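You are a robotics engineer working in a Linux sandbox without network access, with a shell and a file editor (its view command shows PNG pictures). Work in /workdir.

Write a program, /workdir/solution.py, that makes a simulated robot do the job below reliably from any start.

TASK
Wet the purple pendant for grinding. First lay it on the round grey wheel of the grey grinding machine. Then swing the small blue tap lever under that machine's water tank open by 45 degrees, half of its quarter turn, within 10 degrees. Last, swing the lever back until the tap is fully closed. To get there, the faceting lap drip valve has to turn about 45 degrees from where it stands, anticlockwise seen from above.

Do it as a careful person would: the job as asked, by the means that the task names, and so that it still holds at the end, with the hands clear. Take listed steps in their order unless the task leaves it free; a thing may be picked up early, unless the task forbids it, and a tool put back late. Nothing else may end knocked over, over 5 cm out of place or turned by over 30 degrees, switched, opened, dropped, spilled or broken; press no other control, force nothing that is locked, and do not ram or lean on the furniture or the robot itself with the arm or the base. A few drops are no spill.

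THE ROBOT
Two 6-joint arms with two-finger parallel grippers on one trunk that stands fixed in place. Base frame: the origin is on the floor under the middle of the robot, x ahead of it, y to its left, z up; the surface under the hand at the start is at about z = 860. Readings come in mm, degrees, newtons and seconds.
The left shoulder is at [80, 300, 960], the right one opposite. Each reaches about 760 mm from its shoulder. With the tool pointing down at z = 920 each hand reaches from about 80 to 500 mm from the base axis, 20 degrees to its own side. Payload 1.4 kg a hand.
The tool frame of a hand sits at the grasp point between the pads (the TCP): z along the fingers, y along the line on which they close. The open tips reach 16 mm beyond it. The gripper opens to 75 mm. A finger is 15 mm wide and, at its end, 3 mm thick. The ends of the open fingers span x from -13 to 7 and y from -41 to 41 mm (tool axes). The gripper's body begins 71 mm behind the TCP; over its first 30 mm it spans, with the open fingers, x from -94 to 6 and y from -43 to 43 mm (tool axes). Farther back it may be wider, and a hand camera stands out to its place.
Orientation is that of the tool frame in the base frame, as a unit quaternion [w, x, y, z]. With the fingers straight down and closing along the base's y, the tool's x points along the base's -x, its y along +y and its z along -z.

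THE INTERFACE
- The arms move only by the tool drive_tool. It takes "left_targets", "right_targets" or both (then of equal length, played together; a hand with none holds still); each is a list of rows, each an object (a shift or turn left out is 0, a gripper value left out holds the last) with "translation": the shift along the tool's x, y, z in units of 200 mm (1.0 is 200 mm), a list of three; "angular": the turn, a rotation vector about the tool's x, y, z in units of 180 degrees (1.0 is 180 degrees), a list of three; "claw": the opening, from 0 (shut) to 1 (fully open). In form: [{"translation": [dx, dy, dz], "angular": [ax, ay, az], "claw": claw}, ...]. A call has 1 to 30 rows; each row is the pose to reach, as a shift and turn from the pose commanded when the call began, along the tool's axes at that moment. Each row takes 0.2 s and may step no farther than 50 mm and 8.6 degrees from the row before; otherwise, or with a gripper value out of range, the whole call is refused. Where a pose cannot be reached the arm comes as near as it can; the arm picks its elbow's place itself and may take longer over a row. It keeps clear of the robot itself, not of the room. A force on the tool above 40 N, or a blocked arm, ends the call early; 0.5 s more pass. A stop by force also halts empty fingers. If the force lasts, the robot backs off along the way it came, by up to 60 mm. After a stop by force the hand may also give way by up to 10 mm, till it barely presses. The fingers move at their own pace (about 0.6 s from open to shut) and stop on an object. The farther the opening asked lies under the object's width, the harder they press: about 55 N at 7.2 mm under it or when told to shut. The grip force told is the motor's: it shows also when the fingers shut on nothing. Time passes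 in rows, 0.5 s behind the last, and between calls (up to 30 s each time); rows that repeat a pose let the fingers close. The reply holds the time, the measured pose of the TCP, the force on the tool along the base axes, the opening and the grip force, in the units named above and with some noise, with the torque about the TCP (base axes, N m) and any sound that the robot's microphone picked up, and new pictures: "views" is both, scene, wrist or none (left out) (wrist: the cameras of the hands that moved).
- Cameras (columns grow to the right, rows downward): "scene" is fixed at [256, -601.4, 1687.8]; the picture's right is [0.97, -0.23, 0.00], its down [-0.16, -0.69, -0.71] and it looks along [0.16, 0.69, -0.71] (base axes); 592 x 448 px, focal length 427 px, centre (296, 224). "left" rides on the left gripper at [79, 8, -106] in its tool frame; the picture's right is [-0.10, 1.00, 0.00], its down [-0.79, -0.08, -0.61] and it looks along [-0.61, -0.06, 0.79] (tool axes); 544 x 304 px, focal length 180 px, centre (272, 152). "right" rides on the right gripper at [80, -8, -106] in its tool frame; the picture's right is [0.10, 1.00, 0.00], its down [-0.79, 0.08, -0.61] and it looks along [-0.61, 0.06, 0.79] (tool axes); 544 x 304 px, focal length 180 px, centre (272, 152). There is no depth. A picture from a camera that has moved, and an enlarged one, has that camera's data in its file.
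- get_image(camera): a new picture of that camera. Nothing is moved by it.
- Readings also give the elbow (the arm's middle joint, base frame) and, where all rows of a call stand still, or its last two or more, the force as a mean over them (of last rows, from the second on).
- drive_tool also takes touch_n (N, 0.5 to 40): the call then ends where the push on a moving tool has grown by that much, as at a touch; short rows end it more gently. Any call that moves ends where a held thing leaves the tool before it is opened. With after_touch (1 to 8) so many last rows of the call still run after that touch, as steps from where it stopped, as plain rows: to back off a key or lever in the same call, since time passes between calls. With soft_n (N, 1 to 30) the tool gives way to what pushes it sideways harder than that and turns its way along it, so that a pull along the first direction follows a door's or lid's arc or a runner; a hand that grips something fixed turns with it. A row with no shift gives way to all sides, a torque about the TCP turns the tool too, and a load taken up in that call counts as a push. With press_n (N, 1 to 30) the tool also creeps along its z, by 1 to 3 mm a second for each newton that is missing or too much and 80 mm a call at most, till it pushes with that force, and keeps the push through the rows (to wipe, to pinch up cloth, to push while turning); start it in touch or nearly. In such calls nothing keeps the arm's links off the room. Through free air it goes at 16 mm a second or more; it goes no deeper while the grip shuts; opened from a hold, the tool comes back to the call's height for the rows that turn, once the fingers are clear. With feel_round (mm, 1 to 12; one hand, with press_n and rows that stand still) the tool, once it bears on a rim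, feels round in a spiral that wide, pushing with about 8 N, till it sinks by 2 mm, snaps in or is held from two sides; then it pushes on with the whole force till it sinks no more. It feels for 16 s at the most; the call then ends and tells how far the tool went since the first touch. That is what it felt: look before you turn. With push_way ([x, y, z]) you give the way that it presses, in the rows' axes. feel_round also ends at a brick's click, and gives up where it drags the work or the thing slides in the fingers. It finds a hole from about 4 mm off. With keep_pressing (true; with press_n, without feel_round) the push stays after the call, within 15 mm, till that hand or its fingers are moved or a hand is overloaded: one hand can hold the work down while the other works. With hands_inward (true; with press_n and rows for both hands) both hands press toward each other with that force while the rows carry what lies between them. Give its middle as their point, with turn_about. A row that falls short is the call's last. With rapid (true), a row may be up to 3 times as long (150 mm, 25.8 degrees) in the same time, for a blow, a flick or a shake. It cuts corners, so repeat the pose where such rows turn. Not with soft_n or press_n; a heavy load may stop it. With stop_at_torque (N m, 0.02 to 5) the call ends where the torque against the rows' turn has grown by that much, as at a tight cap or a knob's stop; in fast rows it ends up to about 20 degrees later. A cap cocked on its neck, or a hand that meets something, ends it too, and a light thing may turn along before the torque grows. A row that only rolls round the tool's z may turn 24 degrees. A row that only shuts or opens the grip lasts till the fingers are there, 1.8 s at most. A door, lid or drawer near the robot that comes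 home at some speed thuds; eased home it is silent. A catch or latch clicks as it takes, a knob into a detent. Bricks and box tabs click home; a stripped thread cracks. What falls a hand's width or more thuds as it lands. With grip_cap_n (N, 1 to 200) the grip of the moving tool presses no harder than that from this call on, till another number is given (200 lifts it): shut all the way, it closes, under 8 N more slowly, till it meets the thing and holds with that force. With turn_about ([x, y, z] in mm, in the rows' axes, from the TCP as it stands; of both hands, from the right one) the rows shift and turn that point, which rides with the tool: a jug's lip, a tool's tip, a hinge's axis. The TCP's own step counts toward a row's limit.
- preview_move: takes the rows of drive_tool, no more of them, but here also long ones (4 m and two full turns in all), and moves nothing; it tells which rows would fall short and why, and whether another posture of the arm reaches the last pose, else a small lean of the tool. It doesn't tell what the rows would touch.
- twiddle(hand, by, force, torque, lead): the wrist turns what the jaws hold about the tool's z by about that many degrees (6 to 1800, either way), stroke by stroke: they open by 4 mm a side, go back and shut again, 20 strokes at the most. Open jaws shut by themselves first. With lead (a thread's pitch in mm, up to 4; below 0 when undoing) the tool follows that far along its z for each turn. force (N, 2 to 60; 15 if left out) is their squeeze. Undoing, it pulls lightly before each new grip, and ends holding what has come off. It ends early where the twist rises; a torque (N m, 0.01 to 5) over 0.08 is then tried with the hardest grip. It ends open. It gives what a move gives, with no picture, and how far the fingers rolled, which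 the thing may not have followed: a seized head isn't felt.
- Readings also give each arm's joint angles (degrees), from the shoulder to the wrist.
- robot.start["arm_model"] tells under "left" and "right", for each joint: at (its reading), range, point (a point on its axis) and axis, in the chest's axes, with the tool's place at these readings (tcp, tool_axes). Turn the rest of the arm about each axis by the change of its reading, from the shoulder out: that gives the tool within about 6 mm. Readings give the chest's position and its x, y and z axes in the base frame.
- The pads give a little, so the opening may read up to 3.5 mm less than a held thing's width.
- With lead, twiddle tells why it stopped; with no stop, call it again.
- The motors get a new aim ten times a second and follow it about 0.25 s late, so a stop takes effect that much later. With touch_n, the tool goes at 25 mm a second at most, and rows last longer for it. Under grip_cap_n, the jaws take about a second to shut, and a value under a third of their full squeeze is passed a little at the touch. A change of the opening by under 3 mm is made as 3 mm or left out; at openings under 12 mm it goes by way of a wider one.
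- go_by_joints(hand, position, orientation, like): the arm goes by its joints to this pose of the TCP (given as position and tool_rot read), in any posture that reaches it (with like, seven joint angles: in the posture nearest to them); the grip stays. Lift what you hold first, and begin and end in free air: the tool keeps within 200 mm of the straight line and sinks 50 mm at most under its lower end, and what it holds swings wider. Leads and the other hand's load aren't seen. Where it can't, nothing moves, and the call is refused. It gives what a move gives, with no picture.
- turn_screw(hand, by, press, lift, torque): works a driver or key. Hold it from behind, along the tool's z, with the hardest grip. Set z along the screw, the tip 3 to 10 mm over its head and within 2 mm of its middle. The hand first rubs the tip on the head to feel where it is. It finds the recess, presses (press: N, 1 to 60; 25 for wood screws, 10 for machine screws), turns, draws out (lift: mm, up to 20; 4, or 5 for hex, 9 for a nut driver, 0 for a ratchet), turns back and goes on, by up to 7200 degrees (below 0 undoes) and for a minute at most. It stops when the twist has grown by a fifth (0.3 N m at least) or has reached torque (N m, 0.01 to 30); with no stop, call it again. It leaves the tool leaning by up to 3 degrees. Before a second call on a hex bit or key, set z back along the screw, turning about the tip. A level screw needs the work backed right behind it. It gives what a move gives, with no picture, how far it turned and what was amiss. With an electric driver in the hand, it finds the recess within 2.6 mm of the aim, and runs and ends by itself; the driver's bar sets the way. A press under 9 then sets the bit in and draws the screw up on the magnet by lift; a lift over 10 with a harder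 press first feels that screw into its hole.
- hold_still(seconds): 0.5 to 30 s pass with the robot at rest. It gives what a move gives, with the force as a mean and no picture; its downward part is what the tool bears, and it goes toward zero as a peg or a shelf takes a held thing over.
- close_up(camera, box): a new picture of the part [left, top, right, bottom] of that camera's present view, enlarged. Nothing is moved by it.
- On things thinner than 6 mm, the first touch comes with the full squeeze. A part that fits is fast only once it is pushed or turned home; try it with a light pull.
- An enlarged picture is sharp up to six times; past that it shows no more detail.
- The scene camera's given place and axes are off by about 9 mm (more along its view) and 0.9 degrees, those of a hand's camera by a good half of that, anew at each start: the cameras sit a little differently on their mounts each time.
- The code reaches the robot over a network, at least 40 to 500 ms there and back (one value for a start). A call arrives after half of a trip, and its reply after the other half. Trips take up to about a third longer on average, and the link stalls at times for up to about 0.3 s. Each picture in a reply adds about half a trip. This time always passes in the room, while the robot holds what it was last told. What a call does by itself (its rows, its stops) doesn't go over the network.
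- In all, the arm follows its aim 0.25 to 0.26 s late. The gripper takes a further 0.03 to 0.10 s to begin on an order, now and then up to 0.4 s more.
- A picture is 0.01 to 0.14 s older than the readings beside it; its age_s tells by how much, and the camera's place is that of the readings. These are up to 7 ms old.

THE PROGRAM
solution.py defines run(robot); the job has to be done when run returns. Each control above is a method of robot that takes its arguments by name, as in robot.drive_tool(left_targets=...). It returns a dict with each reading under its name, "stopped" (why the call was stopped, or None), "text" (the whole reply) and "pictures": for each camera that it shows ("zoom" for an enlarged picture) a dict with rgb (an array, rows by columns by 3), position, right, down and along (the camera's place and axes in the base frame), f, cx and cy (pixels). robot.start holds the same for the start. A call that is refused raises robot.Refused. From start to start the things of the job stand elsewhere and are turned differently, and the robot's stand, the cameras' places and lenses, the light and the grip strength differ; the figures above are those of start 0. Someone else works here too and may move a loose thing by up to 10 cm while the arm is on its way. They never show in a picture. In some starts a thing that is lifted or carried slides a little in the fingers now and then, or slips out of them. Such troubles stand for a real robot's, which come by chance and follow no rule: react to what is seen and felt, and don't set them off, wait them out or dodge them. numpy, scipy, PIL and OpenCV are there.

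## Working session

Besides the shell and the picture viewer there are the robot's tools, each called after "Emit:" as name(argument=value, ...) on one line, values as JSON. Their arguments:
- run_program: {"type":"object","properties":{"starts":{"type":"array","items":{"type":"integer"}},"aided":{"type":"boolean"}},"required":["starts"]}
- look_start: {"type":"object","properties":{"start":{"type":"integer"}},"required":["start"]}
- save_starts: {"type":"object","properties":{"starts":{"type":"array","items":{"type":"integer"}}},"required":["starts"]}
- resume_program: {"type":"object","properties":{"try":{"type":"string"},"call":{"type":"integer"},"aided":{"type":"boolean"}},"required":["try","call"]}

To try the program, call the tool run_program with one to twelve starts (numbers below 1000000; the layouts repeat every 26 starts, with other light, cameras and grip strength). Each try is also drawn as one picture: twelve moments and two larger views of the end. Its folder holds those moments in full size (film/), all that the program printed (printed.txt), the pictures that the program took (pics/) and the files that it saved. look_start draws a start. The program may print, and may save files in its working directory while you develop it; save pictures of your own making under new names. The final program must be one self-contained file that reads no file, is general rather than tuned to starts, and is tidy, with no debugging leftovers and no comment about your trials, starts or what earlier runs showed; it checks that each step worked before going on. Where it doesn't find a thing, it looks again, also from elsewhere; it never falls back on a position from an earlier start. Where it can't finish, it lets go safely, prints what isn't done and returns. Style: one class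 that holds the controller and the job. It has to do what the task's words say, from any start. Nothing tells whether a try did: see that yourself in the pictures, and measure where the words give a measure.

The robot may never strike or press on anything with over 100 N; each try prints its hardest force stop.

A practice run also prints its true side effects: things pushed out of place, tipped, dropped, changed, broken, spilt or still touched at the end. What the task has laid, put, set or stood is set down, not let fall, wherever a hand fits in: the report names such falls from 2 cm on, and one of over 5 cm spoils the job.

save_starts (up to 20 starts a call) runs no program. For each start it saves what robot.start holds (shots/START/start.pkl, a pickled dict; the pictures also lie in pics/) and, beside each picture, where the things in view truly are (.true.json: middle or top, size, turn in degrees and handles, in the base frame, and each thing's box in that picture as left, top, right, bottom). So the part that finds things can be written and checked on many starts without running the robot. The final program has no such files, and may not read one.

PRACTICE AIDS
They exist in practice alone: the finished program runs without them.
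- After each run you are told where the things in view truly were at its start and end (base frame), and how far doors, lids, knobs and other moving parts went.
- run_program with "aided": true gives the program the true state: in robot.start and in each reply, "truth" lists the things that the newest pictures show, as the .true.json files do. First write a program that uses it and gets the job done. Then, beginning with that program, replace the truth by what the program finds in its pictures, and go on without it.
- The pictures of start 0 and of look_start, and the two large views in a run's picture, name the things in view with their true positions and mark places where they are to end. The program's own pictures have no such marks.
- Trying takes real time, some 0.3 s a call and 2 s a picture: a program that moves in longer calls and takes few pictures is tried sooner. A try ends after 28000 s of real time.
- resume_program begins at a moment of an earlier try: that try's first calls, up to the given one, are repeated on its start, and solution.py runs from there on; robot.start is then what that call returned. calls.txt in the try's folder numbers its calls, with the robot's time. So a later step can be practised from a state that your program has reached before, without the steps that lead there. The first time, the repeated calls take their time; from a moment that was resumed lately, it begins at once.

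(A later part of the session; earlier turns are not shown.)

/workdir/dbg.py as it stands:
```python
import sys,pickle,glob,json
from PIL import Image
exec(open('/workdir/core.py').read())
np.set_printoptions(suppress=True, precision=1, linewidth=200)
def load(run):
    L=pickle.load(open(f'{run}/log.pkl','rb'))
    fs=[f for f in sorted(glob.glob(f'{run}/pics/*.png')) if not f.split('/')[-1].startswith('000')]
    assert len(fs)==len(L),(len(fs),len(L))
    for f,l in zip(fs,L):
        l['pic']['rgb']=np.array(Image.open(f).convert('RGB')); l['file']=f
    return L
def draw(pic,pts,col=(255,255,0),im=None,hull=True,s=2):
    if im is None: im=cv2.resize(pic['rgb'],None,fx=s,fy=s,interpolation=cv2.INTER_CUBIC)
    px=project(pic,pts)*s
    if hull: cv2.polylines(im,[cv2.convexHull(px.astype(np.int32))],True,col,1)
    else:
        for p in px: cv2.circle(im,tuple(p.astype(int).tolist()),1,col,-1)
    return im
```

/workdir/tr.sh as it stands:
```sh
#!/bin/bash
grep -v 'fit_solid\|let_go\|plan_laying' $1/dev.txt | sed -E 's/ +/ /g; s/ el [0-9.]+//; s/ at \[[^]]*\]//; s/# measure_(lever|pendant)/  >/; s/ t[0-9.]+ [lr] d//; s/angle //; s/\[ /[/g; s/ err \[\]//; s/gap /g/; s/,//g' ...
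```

Emit:
run_program(starts=[130,131,133,135,137,140,143,146], aided=true)

```text
start 130: the program ran to its end; ended at 186 s after 154 calls; force stops 0; side effects: none; picture: runs/017_start130/film.png
truly, at the start (base frame, mm): dull pendant middle [381.0, 86.0, 867.0], turned -106.0 degrees; faceting lap wheel middle [660.0, 110.0, 947.0], turned to 0.0 degrees (shut 0.0, open 360.0); faceting lap drip valve middle [725.0, 185.0, 1045.0], turned to 0.0 degrees (shut 0.0, open 90.0); dop stick middle [410.0, -115.0, 918.0], turned 90.0 degrees; faceting lap power switch middle [478.0, 220.0, 946.0], turned to -28.0 degrees (shut -28.0, open 28.0); bead drill power switch middle [488.0, -470.0, 926.0], turned to -28.0 degrees (shut -28.0, open 28.0); dop stick middle [505.0, -115.0, 918.0], turned 90.0 degrees; dull pendant middle [481.0, 490.0, 867.0], turned 90.0 degrees; machine bench second drawer middle [457.0, 50.0, 755.0], slid to 0.0 (shut 0.0, open 320.0); dull pendant middle [576.0, 490.0, 867.0], turned 90.0 degrees; coolant bottle middle [644.0, 355.0, 921.0], turned -90.0 degrees; drill bits tin middle [742.0, -355.0, 887.0], turned -78.0 degrees; coolant cap middle [644.0, 355.0, 978.0], turned -90.0 degrees; dull pendant middle [576.0, 550.0, 867.0], turned 90.0 degrees; fine grit tin middle [742.0, 335.0, 887.0], turned -112.0 degrees; drill oil bottle middle [840.0, -355.0, 921.0], turned -97.0 degrees
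truly, at the end (base frame, mm): dull pendant middle [630.0, 125.0, 961.0], turned -94.0 degrees; faceting lap wheel middle [660.0, 110.0, 947.0], turned to -0.2 degrees (shut 0.0, open 360.0); faceting lap drip valve middle [725.0, 185.0, 1045.0], turned to 0.0 degrees (shut 0.0, open 90.0); faceting lap power switch middle [478.0, 220.0, 946.0], turned to -28.0 degrees (shut -28.0, open 28.0); bead drill power switch middle [488.0, -470.0, 926.0], turned to -28.0 degrees (shut -28.0, open 28.0); dull pendant middle [481.0, 490.0, 867.0], turned 90.0 degrees; coolant cap middle [644.0, 355.0, 978.0], turned -90.0 degrees; coolant bottle middle [644.0, 355.0, 921.0], turned -90.0 degrees; bead drill ram middle [620.0, -550.0, 1055.0], slid to -0.0 (shut 0.0, open 35.0); bead drill chuck middle [620.0, -550.0, 998.0], turned to 0.0 degrees (shut 0.0, open 360.0); dull pendant middle [576.0, 490.0, 867.0], turned 90.0 degrees; shell disc middle [410.0, -745.0, 863.0], turned 90.0 degrees; bead drill lever middle [584.0, -623.0, 1193.0], turned to -0.0 degrees (shut 0.0, open 60.0); dull pendant middle [576.0, 550.0, 867.0], turned 90.0 degrees; shell disc middle [505.0, -745.0, 863.0], turned 90.0 degrees; dop stick middle [410.0, -115.0, 918.0], turned 90.0 degrees
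truly, parts that move: faceting lap wheel turns from 0 (shut) to 360 (open) degrees: 0 at the start, -2.6 to 0 on the way, -0.2 at the end; faceting lap drip valve turns from 0 (shut) to 90 (open) degrees: 0 at the start, 0 to 43.1 on the way, 0 at the end; faceting lap power switch turns from -28 (shut) to 28 (open) degrees: -28 at the start, -28 to -28 on the way, -28 at the end; bead drill power switch turns from -28 (shut) to 28 (open) degrees: -28 at the start, -28 to -28 on the way, -28 at the end; machine bench second drawer slides from 0 (shut) to 320 (open) mm: 0 at the start, 0 to 0 on the way, 0 at the end; bead drill ram slides from 0 (shut) to 35 (open) mm: -0 at the start, -0 to -0 on the way, -0 at the end; bead drill chuck turns from 0 (shut) to 360 (open) degrees: 0 at the start, 0 to 0 on the way, 0 at the end; bead drill lever turns from 0 (shut) to 60 (open) degrees: -0 at the start, -0 to -0 on the way, -0 at the end
DROP 4 [ 597.8  131.6 1016. ]

start 131: the program ran to its end; ended at 150 s after 159 calls; force stops 0; side effects: none; picture: runs/017_start131/film.png
truly, at the start (base frame, mm): dull pendant middle [494.0, 223.0, 867.0], turned -107.0 degrees; faceting lap wheel middle [601.0, 544.0, 947.0], turned to 0.0 degrees (shut 0.0, open 360.0); faceting lap drip valve middle [594.0, 643.0, 1045.0], turned to 0.0 degrees (shut 0.0, open 90.0); machine bench second drawer middle [500.0, 359.0, 755.0], slid to 0.0 (shut 0.0, open 320.0); dop stick middle [583.0, 209.0, 918.0], turned 135.0 degrees; dop stick middle [651.0, 276.0, 918.0], turned 135.0 degrees; dull pendant middle [213.0, 579.0, 867.0], turned 135.0 degrees; coolant bottle middle [416.0, 706.0, 921.0], turned -45.0 degrees; coolant cap middle [416.0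, 706.0, 978.0], turned -45.0 degrees
truly, at the end (base frame, mm): dull pendant middle [568.0, 534.0, 961.0], turned -88.0 degrees; faceting lap wheel middle [601.0, 544.0, 947.0], turned to 0.4 degrees (shut 0.0, open 360.0); faceting lap drip valve middle [594.0, 643.0, 1045.0], turned to 0.0 degrees (shut 0.0, open 90.0); faceting lap power switch middle [395.0, 494.0, 946.0], turned to -28.0 degrees (shut -28.0, open 28.0); dop stick middle [583.0, 209.0, 918.0], turned 135.0 degrees; machine bench second drawer middle [500.0, 359.0, 755.0], slid to 0.0 (shut 0.0, open 320.0); dop stick middle [651.0, 276.0, 918.0], turned 135.0 degrees; dull pendant middle [280.0, 646.0, 867.0], turned 135.0 degrees; coolant cap middle [416.0, 706.0, 978.0], turned -45.0 degrees; coolant bottle middle [416.0, 706.0, 921.0], turned -45.0 degrees
truly, parts that move: faceting lap wheel turns from 0 (shut) to 360 (open) degrees: 0 at the start, -0.8 to 0.4 on the way, 0.4 at the end; faceting lap drip valve turns from 0 (shut) to 90 (open) degrees: 0 at the start, 0 to 43.1 on the way, 0 at the end; machine bench second drawer slides from 0 (shut) to 320 (open) mm: 0 at the start, 0 to 0 on the way, 0 at the end; faceting lap power switch turns from -28 (shut) to 28 (open) degrees: -28 at the start, -28 to -28 on the way, -28 at the end
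DROP 4 [ 537.1  520.  1014.6]

start 133: the program ran to its end; ended at 142 s after 150 calls; force stops 0; side effects: none; picture: runs/017_start133/film.png
truly, at the start (base frame, mm): dull pendant middle [416.0, -24.0, 867.0], turned -67.0 degrees; faceting lap wheel middle [660.0, 10.0, 947.0], turned to 0.0 degrees (shut 0.0, open 360.0); faceting lap drip valve middle [725.0, 85.0, 1045.0], turned to 0.0 degrees (shut 0.0, open 90.0); dop stick middle [410.0, -215.0, 918.0], turned 90.0 degrees; dull pendant middle [410.0, 356.0, 867.0], turned 90.0 degrees; dop stick middle [505.0, -215.0, 918.0], turned 90.0 degrees; dull pendant middle [505.0, 356.0, 867.0], turned 90.0 degrees; dull pendant middle [505.0, 416.0, 867.0], turned 90.0 degrees; faceting lap power switch middle [478.0, 120.0, 946.0], turned to -28.0 degrees (shut -28.0, open 28.0); machine bench second drawer middle [457.0, -50.0, 755.0], slid to 0.0 (shut 0.0, open 320.0); coolant bottle middle [644.0, 255.0, 921.0], turned -90.0 degrees; coolant cap middle [644.0, 255.0, 978.0], turned -90.0 degrees; drill bits tin middle [742.0, -455.0, 887.0], turned -78.0 degrees; bead tumbler start button middle [486.0, 650.0, 928.0], slid to -0.0 (shut 0.0, open 6.0); faceting lap cord middle [800.0, -168.0, 883.0]; fine grit tin middle [742.0, 235.0, 887.0], turned -112.0 degrees
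truly, at the end (base frame, mm): dull pendant middle [629.0, 20.0, 961.0], turned -35.0 degrees; faceting lap wheel middle [660.0, 10.0, 947.0], turned to 0.6 degrees (shut 0.0, open 360.0); faceting lap drip valve middle [725.0, 85.0, 1045.0], turned to 0.0 degrees (shut 0.0, open 90.0); dull pendant middle [410.0, 356.0, 867.0], turned 90.0 degrees; dull pendant middle [505.0, 356.0, 867.0], turned 90.0 degrees; faceting lap power switch middle [478.0, 120.0, 946.0], turned to -28.0 degrees (shut -28.0, open 28.0); bead drill power switch middle [488.0, -570.0, 926.0], turned to -28.0 degrees (shut -28.0, open 28.0); dull pendant middle [505.0, 416.0, 867.0], turned 90.0 degrees; coolant cap middle [644.0, 255.0, 978.0], turned -90.0 degrees; dop stick middle [410.0, -215.0, 918.0], turned 90.0 degrees; coolant bottle middle [644.0, 255.0, 921.0], turned -90.0 degrees; dop stick middle [505.0, -215.0, 918.0], turned 90.0 degrees; bead drill ram middle [620.0, -650.0, 1055.0], slid to -0.0 (shut 0.0, open 35.0); bead drill chuck middle [620.0, -650.0, 998.0], turned to 0.0 degrees (shut 0.0, open 360.0); bead tumbler start button middle [486.0, 650.0, 928.0], slid to -0.0 (shut 0.0, open 6.0); bead drill lever middle [584.0, -723.0, 1193.0], turned to -0.0 degrees (shut 0.0, open 60.0)
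truly, parts that move: faceting lap wheel turns from 0 (shut) to 360 (open) degrees: 0 at the start, 0 to 0.6 on the way, 0.6 at the end; faceting lap drip valve turns from 0 (shut) to 90 (open) degrees: 0 at the start, 0 to 44.2 on the way, 0 at the end; faceting lap power switch turns from -28 (shut) to 28 (open) degrees: -28 at the start, -28 to -28 on the way, -28 at the end; machine bench second drawer slides from 0 (shut) to 320 (open) mm: 0 at the start, 0 to 0 on the way, 0 at the end; bead tumbler start button slides from 0 (shut) to 6 (open) mm: -0 at the start, -0 to -0 on the way, -0 at the end; bead tumbler timer dial turns from 0 (shut) to 180 (open) degrees: 0 at the start, 0 to 0 on the way, 0 at the end; bead drill ram slides from 0 (shut) to 35 (open) mm: -0 at the start, -0 to -0 on the way, -0 at the end; bead drill chuck turns from 0 (shut) to 360 (open) degrees: 0 at the start, 0 to 0 on the way, 0 at the end
DROP 1 [ 443.9    5.4 1037.1]

start 135: the program ran to its end; ended at 193 s after 169 calls; force stops 0; side effects: none; picture: runs/017_start135/film.png
truly, at the start (base frame, mm): dull pendant middle [332.0, -158.0, 867.0], turned 128.0 degrees; faceting lap wheel middle [660.0, 10.0, 947.0], turned to 0.0 degrees (shut 0.0, open 360.0); faceting lap drip valve middle [725.0, 85.0, 1045.0], turned to 0.0 degrees (shut 0.0, open 90.0); dop stick middle [410.0, -215.0, 918.0], turned 90.0 degrees; dull pendant middle [410.0, 271.0, 867.0], turned 90.0 degrees; dop stick middle [505.0, -215.0, 918.0], turned 90.0 degrees; dull pendant middle [505.0, 271.0, 867.0], turned 90.0 degrees; dull pendant middle [505.0, 331.0, 867.0], turned 90.0 degrees; faceting lap power switch middle [478.0, 120.0, 946.0], turned to -28.0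 degrees (shut -28.0, open 28.0); machine bench second drawer middle [457.0, -50.0, 755.0], slid to 0.0 (shut 0.0, open 320.0); coolant bottle middle [644.0, 255.0, 921.0], turned -90.0 degrees; coolant cap middle [644.0, 255.0, 978.0], turned -90.0 degrees; drill bits tin middle [742.0, -455.0, 887.0], turned -78.0 degrees; faceting lap cord middle [800.0, -168.0, 883.0]; bead drill chuck middle [620.0, -650.0, 998.0], turned to 0.0 degrees (shut 0.0, open 360.0); fine grit tin middle [742.0, 235.0, 887.0], turned -112.0 degrees
truly, at the end (base frame, mm): dull pendant middle [626.0, -1.0, 961.0], turned 18.0 degrees; faceting lap wheel middle [660.0, 10.0, 947.0], turned to -0.0 degrees (shut 0.0, open 360.0); faceting lap drip valve middle [725.0, 85.0, 1045.0], turned to 0.0 degrees (shut 0.0, open 90.0); dull pendant middle [410.0, 271.0, 867.0], turned 90.0 degrees; dull pendant middle [505.0, 271.0, 867.0], turned 90.0 degrees; dull pendant middle [505.0, 331.0, 867.0], turned 90.0 degrees; faceting lap power switch middle [478.0, 120.0, 946.0], turned to -28.0 degrees (shut -28.0, open 28.0); bead drill power switch middle [488.0, -570.0, 926.0], turned to -28.0 degrees (shut -28.0, open 28.0); coolant cap middle [644.0, 255.0, 978.0], turned -90.0 degrees; dop stick middle [410.0, -215.0, 918.0], turned 90.0 degrees; coolant bottle middle [644.0, 255.0, 921.0], turned -90.0 degrees; dop stick middle [505.0, -215.0, 918.0], turned 90.0 degrees; bead drill ram middle [620.0, -650.0, 1055.0], slid to -0.0 (shut 0.0, open 35.0); bead drill chuck middle [620.0, -650.0, 998.0], turned to 0.0 degrees (shut 0.0, open 360.0); bead drill lever middle [584.0, -723.0, 1193.0], turned to -0.0 degrees (shut 0.0, open 60.0); fine grit tin middle [742.0, 235.0, 887.0],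 turned -112.0 degrees
truly, parts that move: faceting lap wheel turns from 0 (shut) to 360 (open) degrees: 0 at the start, 0 to 0 on the way, -0 at the end; faceting lap drip valve turns from 0 (shut) to 90 (open) degrees: 0 at the start, 0 to 46.3 on the way, 0 at the end; faceting lap power switch turns from -28 (shut) to 28 (open) degrees: -28 at the start, -28 to -28 on the way, -28 at the end; machine bench second drawer slides from 0 (shut) to 320 (open) mm: 0 at the start, 0 to 0 on the way, 0 at the end; bead drill chuck turns from 0 (shut) to 360 (open) degrees: 0 at the start, 0 to 0 on the way, 0 at the end; bead drill power switch turns from -28 (shut) to 28 (open) degrees: -28 at the start, -28 to -28 on the way, -28 at the end; bead drill ram slides from 0 (shut) to 35 (open) mm: -0 at the start, -0 to -0 on the way, -0 at the end; bead drill lever turns from 0 (shut) to 60 (open) degrees: -0 at the start, -0 to -0 on the way, -0 at the end
DROP 3 [ 548.5   42.2 1046.8]

start 137: the program ran to its end; ended at 160 s after 163 calls; force stops 0; side effects: none; picture: runs/017_start137/film.png
truly, at the start (base frame, mm): dull pendant middle [349.0, 153.0, 867.0], turned 43.0 degrees; faceting lap wheel middle [660.0, 110.0, 947.0], turned to 0.0 degrees (shut 0.0, open 360.0); faceting lap drip valve middle [725.0, 185.0, 1045.0], turned to 0.0 degrees (shut 0.0, open 90.0); dull pendant middle [410.0, 384.0, 867.0], turned 90.0 degrees; dop stick middle [410.0, -115.0, 918.0], turned 90.0 degrees; bead drill power switch middle [488.0, -470.0, 926.0], turned to -28.0 degrees (shut -28.0, open 28.0); faceting lap power switch middle [478.0, 220.0, 946.0], turned to -28.0 degrees (shut -28.0, open 28.0); dop stick middle [505.0,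 -115.0, 918.0], turned 90.0 degrees; dull pendant middle [505.0, 384.0, 867.0], turned 90.0 degrees; dull pendant middle [505.0, 444.0, 867.0], turned 90.0 degrees; machine bench second drawer middle [457.0, 50.0, 755.0], slid to 0.0 (shut 0.0, open 320.0); coolant bottle middle [644.0, 355.0, 921.0], turned -90.0 degrees; drill bits tin middle [742.0, -355.0, 887.0], turned -78.0 degrees; bead drill chuck middle [620.0, -550.0, 998.0], turned to 0.0 degrees (shut 0.0, open 360.0); coolant cap middle [644.0, 355.0, 978.0], turned -90.0 degrees; fine grit tin middle [742.0, 335.0, 887.0], turned -112.0 degrees
truly, at the end (base frame, mm): dull pendant middle [630.0, 119.0, 961.0], turned 47.0 degrees; faceting lap wheel middle [660.0, 110.0, 947.0], turned to -3.1 degrees (shut 0.0, open 360.0); faceting lap drip valve middle [725.0, 185.0, 1045.0], turned to 0.0 degrees (shut 0.0, open 90.0); faceting lap power switch middle [478.0, 220.0, 946.0], turned to -28.0 degrees (shut -28.0, open 28.0); dull pendant middle [410.0, 384.0, 867.0], turned 90.0 degrees; dull pendant middle [505.0, 384.0, 867.0], turned 90.0 degrees; bead drill power switch middle [488.0, -470.0, 926.0], turned to -28.0 degrees (shut -28.0, open 28.0); dull pendant middle [505.0, 444.0, 867.0], turned 90.0 degrees; coolant cap middle [644.0, 355.0, 978.0], turned -90.0 degrees; coolant bottle middle [644.0, 355.0, 921.0], turned -90.0 degrees; bead drill ram middle [620.0, -550.0, 1055.0], slid to -0.0 (shut 0.0, open 35.0); bead drill chuck middle [620.0, -550.0, 998.0], turned to 0.0 degrees (shut 0.0, open 360.0); shell disc middle [410.0, -745.0, 863.0], turned 90.0 degrees; bead drill lever middle [584.0, -623.0, 1193.0], turned to -0.0 degrees (shut 0.0, open 60.0); machine bench second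 drawer middle [457.0, 50.0, 755.0], slid to 0.0 (shut 0.0, open 320.0); shell disc middle [505.0, -745.0, 863.0], turned 90.0 degrees
truly, parts that move: faceting lap wheel turns from 0 (shut) to 360 (open) degrees: 0 at the start, -3.1 to 0 on the way, -3.1 at the end; faceting lap drip valve turns from 0 (shut) to 90 (open) degrees: 0 at the start, 0 to 40.9 on the way, 0 at the end; bead drill power switch turns from -28 (shut) to 28 (open) degrees: -28 at the start, -28 to -28 on the way, -28 at the end; faceting lap power switch turns from -28 (shut) to 28 (open) degrees: -28 at the start, -28 to -28 on the way, -28 at the end; machine bench second drawer slides from 0 (shut) to 320 (open) mm: 0 at the start, 0 to 0 on the way, 0 at the end; bead drill chuck turns from 0 (shut) to 360 (open) degrees: 0 at the start, 0 to 0 on the way, 0 at the end; bead drill ram slides from 0 (shut) to 35 (open) mm: -0 at the start, -0 to -0 on the way, -0 at the end; bead drill lever turns from 0 (shut) to 60 (open) degrees: -0 at the start, -0 to -0 on the way, -0 at the end
DROP 1 [ 402.   192.4 1036.1]

start 140: the program ran to its end; ended at 177 s after 169 calls; force stops 0; side effects: none; picture: runs/017_start140/film.png
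truly, at the start (base frame, mm): dull pendant middle [336.0, -204.0, 867.0], turned 48.0 degrees; faceting lap wheel middle [660.0, 10.0, 947.0], turned to 0.0 degrees (shut 0.0, open 360.0); faceting lap drip valve middle [725.0, 85.0, 1045.0], turned to 0.0 degrees (shut 0.0, open 90.0); dull pendant middle [410.0, 229.0, 867.0], turned 90.0 degrees; dop stick middle [410.0, -215.0, 918.0], turned 90.0 degrees; dull pendant middle [505.0, 289.0, 867.0], turned 90.0 degrees; dull pendant middle [505.0, 229.0, 867.0], turned 90.0 degrees; dop stick middle [505.0, -215.0, 918.0], turned 90.0 degrees; faceting lap power switch middle [478.0, 120.0, 946.0], turned to -28.0 degrees (shut -28.0, open 28.0); coolant bottle middle [644.0, 255.0, 921.0], turned -90.0 degrees; coolant cap middle [644.0, 255.0, 978.0], turned -90.0 degrees; bead drill power switch middle [488.0, -570.0, 926.0], turned to -28.0 degrees (shut -28.0, open 28.0); machine bench second drawer middle [457.0, -50.0, 755.0], slid to 0.0 (shut 0.0, open 320.0); fine grit tin middle [742.0, 235.0, 887.0], turned -112.0 degrees; drill bits tin middle [742.0, -455.0, 887.0], turned -78.0 degrees; faceting lap cord middle [800.0, -168.0, 883.0]
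truly, at the end (base frame, mm): dull pendant middle [640.0, -15.0, 961.0], turned 71.0 degrees; faceting lap wheel middle [660.0, 10.0, 947.0], turned to 0.4 degrees (shut 0.0, open 360.0); faceting lap drip valve middle [725.0, 85.0, 1045.0], turned to 0.0 degrees (shut 0.0, open 90.0); dull pendant middle [410.0, 229.0, 867.0], turned 90.0 degrees; dull pendant middle [505.0, 289.0, 867.0], turned 90.0 degrees; dull pendant middle [505.0, 229.0, 867.0], turned 90.0 degrees; bead drill power switch middle [488.0, -570.0, 926.0], turned to -28.0 degrees (shut -28.0, open 28.0); coolant cap middle [644.0, 255.0, 978.0], turned -90.0 degrees; dop stick middle [410.0, -215.0, 918.0], turned 90.0 degrees; coolant bottle middle [644.0, 255.0, 921.0], turned -90.0 degrees; dop stick middle [505.0, -215.0, 918.0], turned 90.0 degrees; bead drill ram middle [620.0, -650.0, 1055.0], slid to -0.0 (shut 0.0, open 35.0); bead drill chuck middle [620.0, -650.0, 998.0], turned to 0.0 degrees (shut 0.0, open 360.0); bead drill lever middle [584.0, -723.0, 1193.0], turned to -0.0 degrees (shut 0.0, open 60.0); fine grit tin middle [742.0, 235.0, 887.0], turned -112.0 degrees; shell disc middle [410.0, -845.0, 863.0], turned 90.0 degrees
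truly, parts that move: faceting lap wheel turns from 0 (shut) to 360 (open) degrees: 0 at the start, 0 to 0.4 on the way, 0.4 at the end; faceting lap drip valve turns from 0 (shut) to 90 (open) degrees: 0 at the start, 0 to 43.9 on the way, 0 at the end; faceting lap power switch turns from -28 (shut) to 28 (open) degrees: -28 at the start, -28 to -28 on the way, -28 at the end; bead drill power switch turns from -28 (shut) to 28 (open) degrees: -28 at the start, -28 to -28 on the way, -28 at the end; machine bench second drawer slides from 0 (shut) to 320 (open) mm: 0 at the start, 0 to 0 on the way, 0 at the end; bead drill chuck turns from 0 (shut) to 360 (open) degrees: 0 at the start, 0 to 0 on the way, 0 at the end; bead drill ram slides from 0 (shut) to 35 (open) mm: -0 at the start, -0 to -0 on the way, -0 at the end; bead drill lever turns from 0 (shut) to 60 (open) degrees: -0 at the start, -0 to -0 on the way, -0 at the end
DROP 2 [ 508.1   65.  1057.4]

start 143: the program ran to its end; ended at 192 s after 162 calls; force stops 0; side effects: none; picture: runs/017_start143/film.png
truly, at the start (base frame, mm): dull pendant middle [484.0, 293.0, 867.0], turned -171.0 degrees; faceting lap wheel middle [672.0, 474.0, 947.0], turned to 0.0 degrees (shut 0.0, open 360.0); faceting lap drip valve middle [665.0, 573.0, 1045.0], turned to 0.0 degrees (shut 0.0, open 90.0); dull pendant middle [297.0, 629.0, 867.0], turned 135.0 degrees; dull pendant middle [272.0, 520.0, 867.0], turned 135.0 degrees; dull pendant middle [339.0, 587.0, 867.0], turned 135.0 degrees; coolant bottle middle [487.0, 636.0, 921.0], turned -45.0 degrees; coolant cap middle [487.0, 636.0, 978.0], turned -45.0 degrees; bead tumbler sprung bowl middle [216.0, 951.0, 983.0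], slid to 0.0 (shut 0.0, open 4.0); bead tumbler cord middle [427.0, 916.0, 883.0]; fine grit tin middle [571.0, 691.0, 887.0], turned -67.0 degrees
truly, at the end (base frame, mm): dull pendant middle [638.0, 467.0, 961.0], turned 173.0 degrees; faceting lap wheel middle [672.0, 474.0, 947.0], turned to 0.0 degrees (shut 0.0, open 360.0); faceting lap drip valve middle [665.0, 573.0, 1045.0], turned to 0.0 degrees (shut 0.0, open 90.0); faceting lap power switch middle [466.0, 423.0, 946.0], turned to -28.0 degrees (shut -28.0, open 28.0); dull pendant middle [272.0, 520.0, 867.0], turned 135.0 degrees; dull pendant middle [339.0, 587.0, 867.0], turned 135.0 degrees; machine bench second drawer middle [571.0, 288.0, 755.0], slid to 0.0 (shut 0.0, open 320.0); coolant cap middle [487.0, 636.0, 978.0], turned -45.0 degrees; dop stick middle [654.0, 138.0, 918.0], turned 135.0 degrees; dull pendant middle [297.0, 629.0, 867.0], turned 135.0 degrees; coolant bottle middle [487.0, 636.0, 921.0], turned -45.0 degrees; dop stick middle [721.0, 205.0, 918.0], turned 135.0 degrees
truly, parts that move: faceting lap wheel turns from 0 (shut) to 360 (open) degrees: 0 at the start, 0 to 0 on the way, 0 at the end; faceting lap drip valve turns from 0 (shut) to 90 (open) degrees: 0 at the start, 0 to 41.2 on the way, 0 at the end; bead tumbler sprung bowl slides from 0 (shut) to 4 (open) mm: 0 at the start, 0 to 0 on the way, 0 at the end; faceting lap power switch turns from -28 (shut) to 28 (open) degrees: -28 at the start, -28 to -28 on the way, -28 at the end; machine bench second drawer slides from 0 (shut) to 320 (open) mm: 0 at the start, 0 to 0 on the way, 0 at the end; bead tumbler lid turns from 0 (shut) to 100 (open) degrees: -0 at the start, -0 to -0 on the way, -0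 at the end
DROP 0 [479.7 291.7 956.2]

start 146: the program ran to its end; ended at 112 s after 117 calls; force stops 0; side effects: pendant purple was dropped, not set down; dull pendant was let fall 11 cm into its place; picture: runs/017_start146/film.png
truly, at the start (base frame, mm): dull pendant middle [363.0, 121.0, 867.0], turned -34.0 degrees; faceting lap wheel middle [660.0, 10.0, 947.0], turned to 0.0 degrees (shut 0.0, open 360.0); faceting lap drip valve middle [725.0, 85.0, 1045.0], turned to 0.0 degrees (shut 0.0, open 90.0); dop stick middle [410.0, -215.0, 918.0], turned 90.0 degrees; dull pendant middle [410.0, 418.0, 867.0], turned 90.0 degrees; dop stick middle [505.0, -215.0, 918.0], turned 90.0 degrees; dull pendant middle [505.0, 418.0, 867.0], turned 90.0 degrees; faceting lap power switch middle [478.0, 120.0, 946.0], turned to -28.0 degrees (shut -28.0, open 28.0); dull pendant middle [505.0, 478.0, 867.0], turned 90.0 degrees; coolant bottle middle [644.0, 255.0, 921.0], turned -90.0 degrees; coolant cap middle [644.0, 255.0, 978.0], turned -90.0 degrees; machine bench second drawer middle [457.0, -50.0, 755.0], slid to 0.0 (shut 0.0, open 320.0); fine grit tin middle [742.0, 235.0, 887.0], turned -112.0 degrees; bead tumbler start button middle [486.0, 650.0, 928.0], slid to -0.0 (shut 0.0, open 6.0); drill bits tin middle [742.0, -455.0, 887.0], turned -78.0 degrees; bead tumbler timer dial middle [486.0, 710.0, 932.0], turned to 0.0 degrees (shut 0.0, open 180.0)
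truly, at the end (base frame, mm): dull pendant middle [491.0, 65.0, 937.0], turned -155.0 degrees; faceting lap wheel middle [660.0, 10.0, 947.0], turned to 0.0 degrees (shut 0.0, open 360.0); faceting lap drip valve middle [725.0, 85.0, 1045.0], turned to 0.0 degrees (shut 0.0, open 90.0); faceting lap power switch middle [478.0, 120.0, 946.0], turned to -28.0 degrees (shut -28.0, open 28.0); coolant cap middle [644.0, 255.0, 978.0], turned -90.0 degrees; bead drill power switch middle [488.0, -570.0, 926.0], turned to -28.0 degrees (shut -28.0, open 28.0); coolant bottle middle [644.0, 255.0, 921.0], turned -90.0 degrees; dop stick middle [410.0, -215.0, 918.0], turned 90.0 degrees; dop stick middle [505.0, -215.0, 918.0], turned 90.0 degrees; fine grit tin middle [742.0, 235.0, 887.0], turned -112.0 degrees; bead drill ram middle [620.0, -650.0, 1055.0], slid to -0.0 (shut 0.0, open 35.0); dull pendant middle [505.0, 418.0, 867.0], turned 90.0 degrees; bead drill chuck middle [620.0, -650.0, 998.0], turned to 0.0 degrees (shut 0.0, open 360.0); coarse grit tin middle [840.0, 235.0, 887.0], turned -112.0 degrees; faceting lap cord middle [800.0, -168.0, 883.0]; bead drill lever middle [584.0, -723.0, 1193.0], turned to -0.0 degrees (shut 0.0, open 60.0)
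truly, parts that move: faceting lap wheel turns from 0 (shut) to 360 (open) degrees: 0 at the start, 0 to 0 on the way, 0 at the end; faceting lap drip valve turns from 0 (shut) to 90 (open) degrees: 0 at the start, 0 to 0 on the way, 0 at the end; faceting lap power switch turns from -28 (shut) to 28 (open) degrees: -28 at the start, -28 to -28 on the way, -28 at the end; machine bench second drawer slides from 0 (shut) to 320 (open) mm: 0 at the start, 0 to 0 on the way, 0 at the end; bead tumbler start button slides from 0 (shut) to 6 (open) mm: -0 at the start, -0 to -0 on the way, -0 at the end; bead tumbler timer dial turns from 0 (shut) to 180 (open) degrees: 0 at the start, 0 to 0 on the way, 0 at the end; bead drill power switch turns from -28 (shut) to 28 (open) degrees: -28 at the start, -28 to -28 on the way, -28 at the end; bead drill ram slides from 0 (shut) to 35 (open) mm: -0 at the start, -0 to -0 on the way, -0 at the end
DROP 2 [ 479.5   70.2 1063.6]
Stopped: the pendant didn't get onto the wheel. Not done: lay the pendant on the wheel; open the tap by 45 degrees; close the tap.
```

```bash
cd /workdir && ./tr.sh runs/017_start146 | sed -n '/DROP/,$p' | cut -c1-180 | head -70; for s in 130 131 133 135 137 140 143; do echo $s $(sed -n '/DROP/,$p' runs/017_start$s/dev.txt | grep -E '# (find_pendant|plan_pick|close_in|lay_down)' | cut -c1-60| tr -s ' '); done
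```

```text
# DROP mode 2 [479.5 70.2 1063.6]
 c29 [0. 0. 0.] F [-4.4 2.4 -3.0] g50.0 ['heard: thud']
 c30 [0. 0. 0.] F [-3.3 1.6 -3.7] g0.0 
# lay_down False 
 c32 [0. 0. 0.] F [-1.3 -0.1 -0.4] g63.6   > ([473.2 75.8 944.5] R[0.5 0.5 -19.8]) 
# find_pendant ([473.2 75.8 944.5] -19.83) 
# plan_pick (left -76.08 45.00) 
 c35 [0. 0. 0.] F [-1.8 1.3 -0.8] g74.4 
 c36 [-30.3 94.4 -48.3] err [-2.9 -0.8 -4.1] F [-3.6 -0.3 -1.5] g63.6   > centre-tip [89. 22.3 -55.8]
 c40 [39.8 -59.5 -6.8] err [0.1 0.8 4. ] F [-6.2 1.6 -2.2] g63.6   > centre-tip [14.6 -1.7 -65.8]
 c42 [-2.6 -3. -43.7] err [2.7 -0.4 -1.7] F [5.6 -0.8 0.7] g63.6   > 
# close_in False 
 c44 [1.6 -1.6 62.8] err [0.7 -0.1 0.6] F [-2.1 0.6 -2.7] g63.6 
# pick_up False   > ([473.1 76.2 943.8] R[0.5 0.7 -19.8]) 
# find_pendant ([473.1 76.2 943.8] -19.79) 
# plan_pick (left -76.04 45.00) 
 c47 [0. 0. 0.] F [-1.1 -0.5 -2.2] g74.4 
 c48 [-39.1 64.7 -3.7] err [-1. 1.8 1.7] F [-3.8 -2.5 -2.5] g63.6   > centre-tip [99.3 15. -73.9]
 c52 [34.5 -74.1 -27.5] err [2.4 -0.6 1.3] F [-1.6 0.6 -1.6] g63.6   > centre-tip [4.9 1.2 -49. ]
 c54 [1.5 6.4 -28.2] err [0.6 -0.4 2.5] F [3.6 -0.6 1.2] g63.6   > 
# close_in False 
 c56 [1.4 -1.2 57. ] err [1.2 0.1 -4.9] F [-0.2 -1.1 -2.7] g63.6 
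# pick_up False   > ([473.1 76.1 944. ] R[0.4 0.6 -19.8]) 
# find_pendant ([473.1 76.1 944. ] -19.77) 
# plan_pick (left -76.02 45.00) 
 c59 [0. 0. 0.] F [-0.1 -0.1 -2.3] g74.4 
 c60 [-37.8 68.5 -1.3] err [0.4 -0.8 -1.5] F [4.8 -0.3 1.9] g63.6   > centre-tip [84.6 17.2 -80.3]
 c64 [34.4 -59.5 -38.5] err [-1.1 0.1 0.8] F [-6.4 1.6 -1.9] g63.6   > 
# close_in False 
 c67 [-1.4 1.5 32.4] err [0.8 0.6 -1.4] F [-4.1 0.4 -2.2] g63.6 
# pick_up False   > ([473. 76.3 943.6] R[0.8 0.2 25.2]) 
# find_pendant ([473. 76.3 943.6] 25.22) 
# plan_pick (left -76.03 45.00) 
 c70 [0. 0. 0.] F [-4.8 0.0 -2.3] g74.4 
 c71 [-33.5 58.5 6.8] err [-1.7 1.2 -0.6] F [6.0 -0.3 2.4] g63.6   > centre-tip [83.7 22.9 -59.5]
 c75 [38.9 -54.6 -17.6] err [-0.2 -0.4 2.4] F [-4.7 1.3 -2.4] g63.6   > centre-tip [21.9 -3.3 -66.1]
 c77 [-0.8 -12. -41.5] err [1.9 0.2 1.4] F [1.5 0.4 0.2] g63.6   > 
# close_in False 
 c79 [1.5 -0.7 62.7] err [-1.8 -0.9 3. ] F [-3.4 -0.7 -3.5] g63.6 
# pick_up False   > ([473.1 76.2 943.7] R[0.9 0.2 25.2]) 
# find_pendant ([473.1 76.2 943.7] 25.21) 
# plan_pick (left -76.04 45.00) 
 c82 [0. 0. 0.] F [0.1 -0.1 -1.9] g74.4 
 c83 [-39.1 66.6 -5.1] err [-0.5 0.1 -0.9] F [-0.6 -1.5 -1.8] g63.6   > centre-tip [98. 14.4 -70.2]
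 c87 [34. -72.8 -27.3] err [1.4 -1.2 -0.4] F [-10.1 2.3 -3.4] g63.6   > centre-tip [4.7 5.2 -49.3]
 c89 [4.7 5.2 -28. ] err [1.1 -0.4 -1.7] F [5.1 0.2 0.1] g63.6   > 
# close_in False 
 c91 [0.7 -1. 59.4] err [0.4 -1.5 -3. ] F [0.4 -0.7 -1.3] g63.6 
# pick_up False   > ([473.1 76.3 943.7] R[0.8 0.2 25.2]) 
# find_pendant ([473.1 76.3 943.7] 25.20) 
# plan_pick (left -76.05 45.00) 
 c94 [0. 0. 0.] F [0.8 0.2 -1.8] g74.4 
 c95 [-40.4 68.8 -1.6] err [-1.8 -1.2 -0.7] F [7.5 1.8 2.6] g63.6   > centre-tip [91.7 21.1 -62. ]
 c99 [37.1 -67.5 -20.3] err [0.2 1.6 0.1] F [-5.4 0.4 -1.8] g63.6   > centre-tip [10.5 1.1 -59.5]
 c101 [2.4 3.3 -35.3] err [1.3 -0.7 0.2] F [1.0 -0.5 0.2] g63.6   > 
# close_in False 
 c103 [0.3 -1.8 58.9] err [-1.2 -2. 0.8] F [-1.9 -0.6 -3.1] g63.6 
# pick_up False   > ([473.1 76.2 943.8] R[0.5 0.6 -19.8]) 
# find_pendant ([473.1 76.2 943.8] -19.78) 
# plan_pick (left -76.03 45.00) 
 c106 [0. 0. 0.] F [0.8 -0.7 -2.4] g74.4 
 c107 [-39.3 66.7 -3.6] err [2.9 1.8 1.4] F [4.4 0.0 1.2] g63.6   > centre-tip [98. 10.4 -73.2]
 c111 [33. -74.2 -29.3] err [0.9 -1.2 0. ] F [-4.1 0.4 -1.8] g63.6   > centre-tip [5.1 4.6 -48. ]
 c113 [3. 6.6 -25.8] err [-2.9 -1.2 3.3] F [3.9 -0.8 0.7] g63.6   > centre-tip [19.5 -0.6 -17.9]
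 c115 [2.7 -24.8 -22.4] err [-1.5 -1.2 -1.2] F [-8.4 1.4 -1.7] g63.6   > 
# close_in False 
 c117 [-1.9 0.4 78.9] err [0.8 0.8 -0.5] F [-0.3 -1.1 -2.1] g63.6 
# pick_up False 
130 # lay_down False # find_pendant ([586.6 125.9 961.3], 3.19) # plan_pick (left, -8.06, 45.00) # close_in True # find_pendant ([615. 120. 962.1], -3.56) # lay_down True # find_pendant ([615.4 120.5 961.4], -3.67)
131 # lay_down False # find_pendant ([548.9 507.1 960.2], 1.08) # plan_pick (left, 34.83, 45.00) # close_in True # find_pendant ([563.9 521.1 960.2], 2.19) # lay_down True # find_pendant ([563.9 521.2 960.1], 2.17)
133 # lay_down False # find_pendant ([473.3 -6.3 936.7], 13.49) # plan_pick (left, -54.01, 45.00) # close_in True # find_pendant ([634.5 14.9 963.3], 8.92) # lay_down True # find_pendant ([634.5 14.8 963.4], 8.93)
135 # lay_down False # find_pendant ([470.6 64.7 937.5], 10.56) # plan_pick (right, 66.81, 45.00) # close_in True # find_pendant ([617.5 -11.4 963.3], 17.74) # lay_down True # find_pendant ([617.6 -11.4 963.2], 17.72)
137 # lay_down False # find_pendant ([399.8 191.8 866.5], 5.92) # plan_pick (left, -16.58, 45.00) # close_in True # find_pendant ([618.6 111.7 963. ], 2.90) # lay_down True # find_pendant ([618.5 111.3 963.3], 47.86)
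140 # lay_down False # find_pendant ([510.9 71.8 938. ], 17.83) # plan_pick (right, 40.33, 45.00) # close_in True # find_pendant ([658.7 -5.5 961.4], -18.52) # lay_down True # find_pendant ([660. -6.8 960.3], -18.79)
143 # lay_down False # find_pendant ([498.9 275. 868.6], 9.02) # plan_pick (left, 31.52, 45.00) # close_in True # find_pendant ([656.8 446.1 959.6], -6.79) # lay_down True # find_pendant ([652.4 446.3 963.5], 37.60)
```

```bash
cd /workdir && grep -n "fit_solid\|measure_pendant" runs/017_start146/dev.txt | sed -n 18,40p | cut -c1-170; python3 showfit.py runs/017_start146 17 18 19 20 21 22
```

```text
56:       fit_solid pic 18 ([493.8  66.4 938.1], R[-15.1  -9.3 -18.8], 0.48)
57:# measure_pendant  centre-tip [ 14.6  -1.7 -65.8]
59:       fit_solid pic 19 ([511.6  -0.8 904.2], R[  3.   -9.7 -20.8], 0.41)
60:       fit_solid pic 19 ([493.2  20.9 913. ], R[-2.7  1.3  2.9], 0.26)
61:       fit_solid pic 19 ([491.   69.1 929.2], R[ 9.3 -0.9  7.1], 0.43)
62:# measure_pendant  
66:       fit_solid pic 21 ([473.1  76.2 943.8], R[  0.5   0.7 -19.8], 0.89)
67:# measure_pendant ([473.1  76.2 943.8], R[  0.5   0.7 -19.8]) 
74:       fit_solid pic 24 ([530.3  17.9 861.7], R[20.5 28.4 33.5], 0.35)
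75:       fit_solid pic 24 ([498.9  57.5 888. ], R[ -0.3   4.4 -29.6], 0.27)
76:       fit_solid pic 24 ([492.   90.7 909.3], R[ 15.9   3.7 -17.1], 0.43)
77:# measure_pendant  centre-tip [ 99.3  15.  -73.9]
79:       fit_solid pic 25 ([487.3  66.7 937.7], R[-17.   -3.9 -17.7], 0.44)
80:# measure_pendant  centre-tip [  4.9   1.2 -49. ]
82:       fit_solid pic 26 ([534.9 -50.  881.5], R[-25.1   7.3 -46.2], 0.46)
83:       fit_solid pic 26 ([480.3   4.6 906.8], R[17.  42.9  8.4], 0.26)
84:       fit_solid pic 26 ([490.6  71.9 929.3], R[16.4  4.1 -1.3], 0.38)
85:# measure_pendant  
89:       fit_solid pic 28 ([473.1  76.1 944. ], R[  0.4   0.6 -19.8], 0.83)
90:# measure_pendant ([473.1  76.1 944. ], R[  0.4   0.6 -19.8]) 
97:       fit_solid pic 31 ([534.1  12.  855.7], R[24.2 27.  41.3], 0.38)
98:       fit_solid pic 31 ([511.7 -25.5 831.2], R[12.7 36.4  6.9], 0.34)
99:       fit_solid pic 31 ([490.9  92.8 910.4], R[ 8.7 -4.  21.9], 0.43)
```

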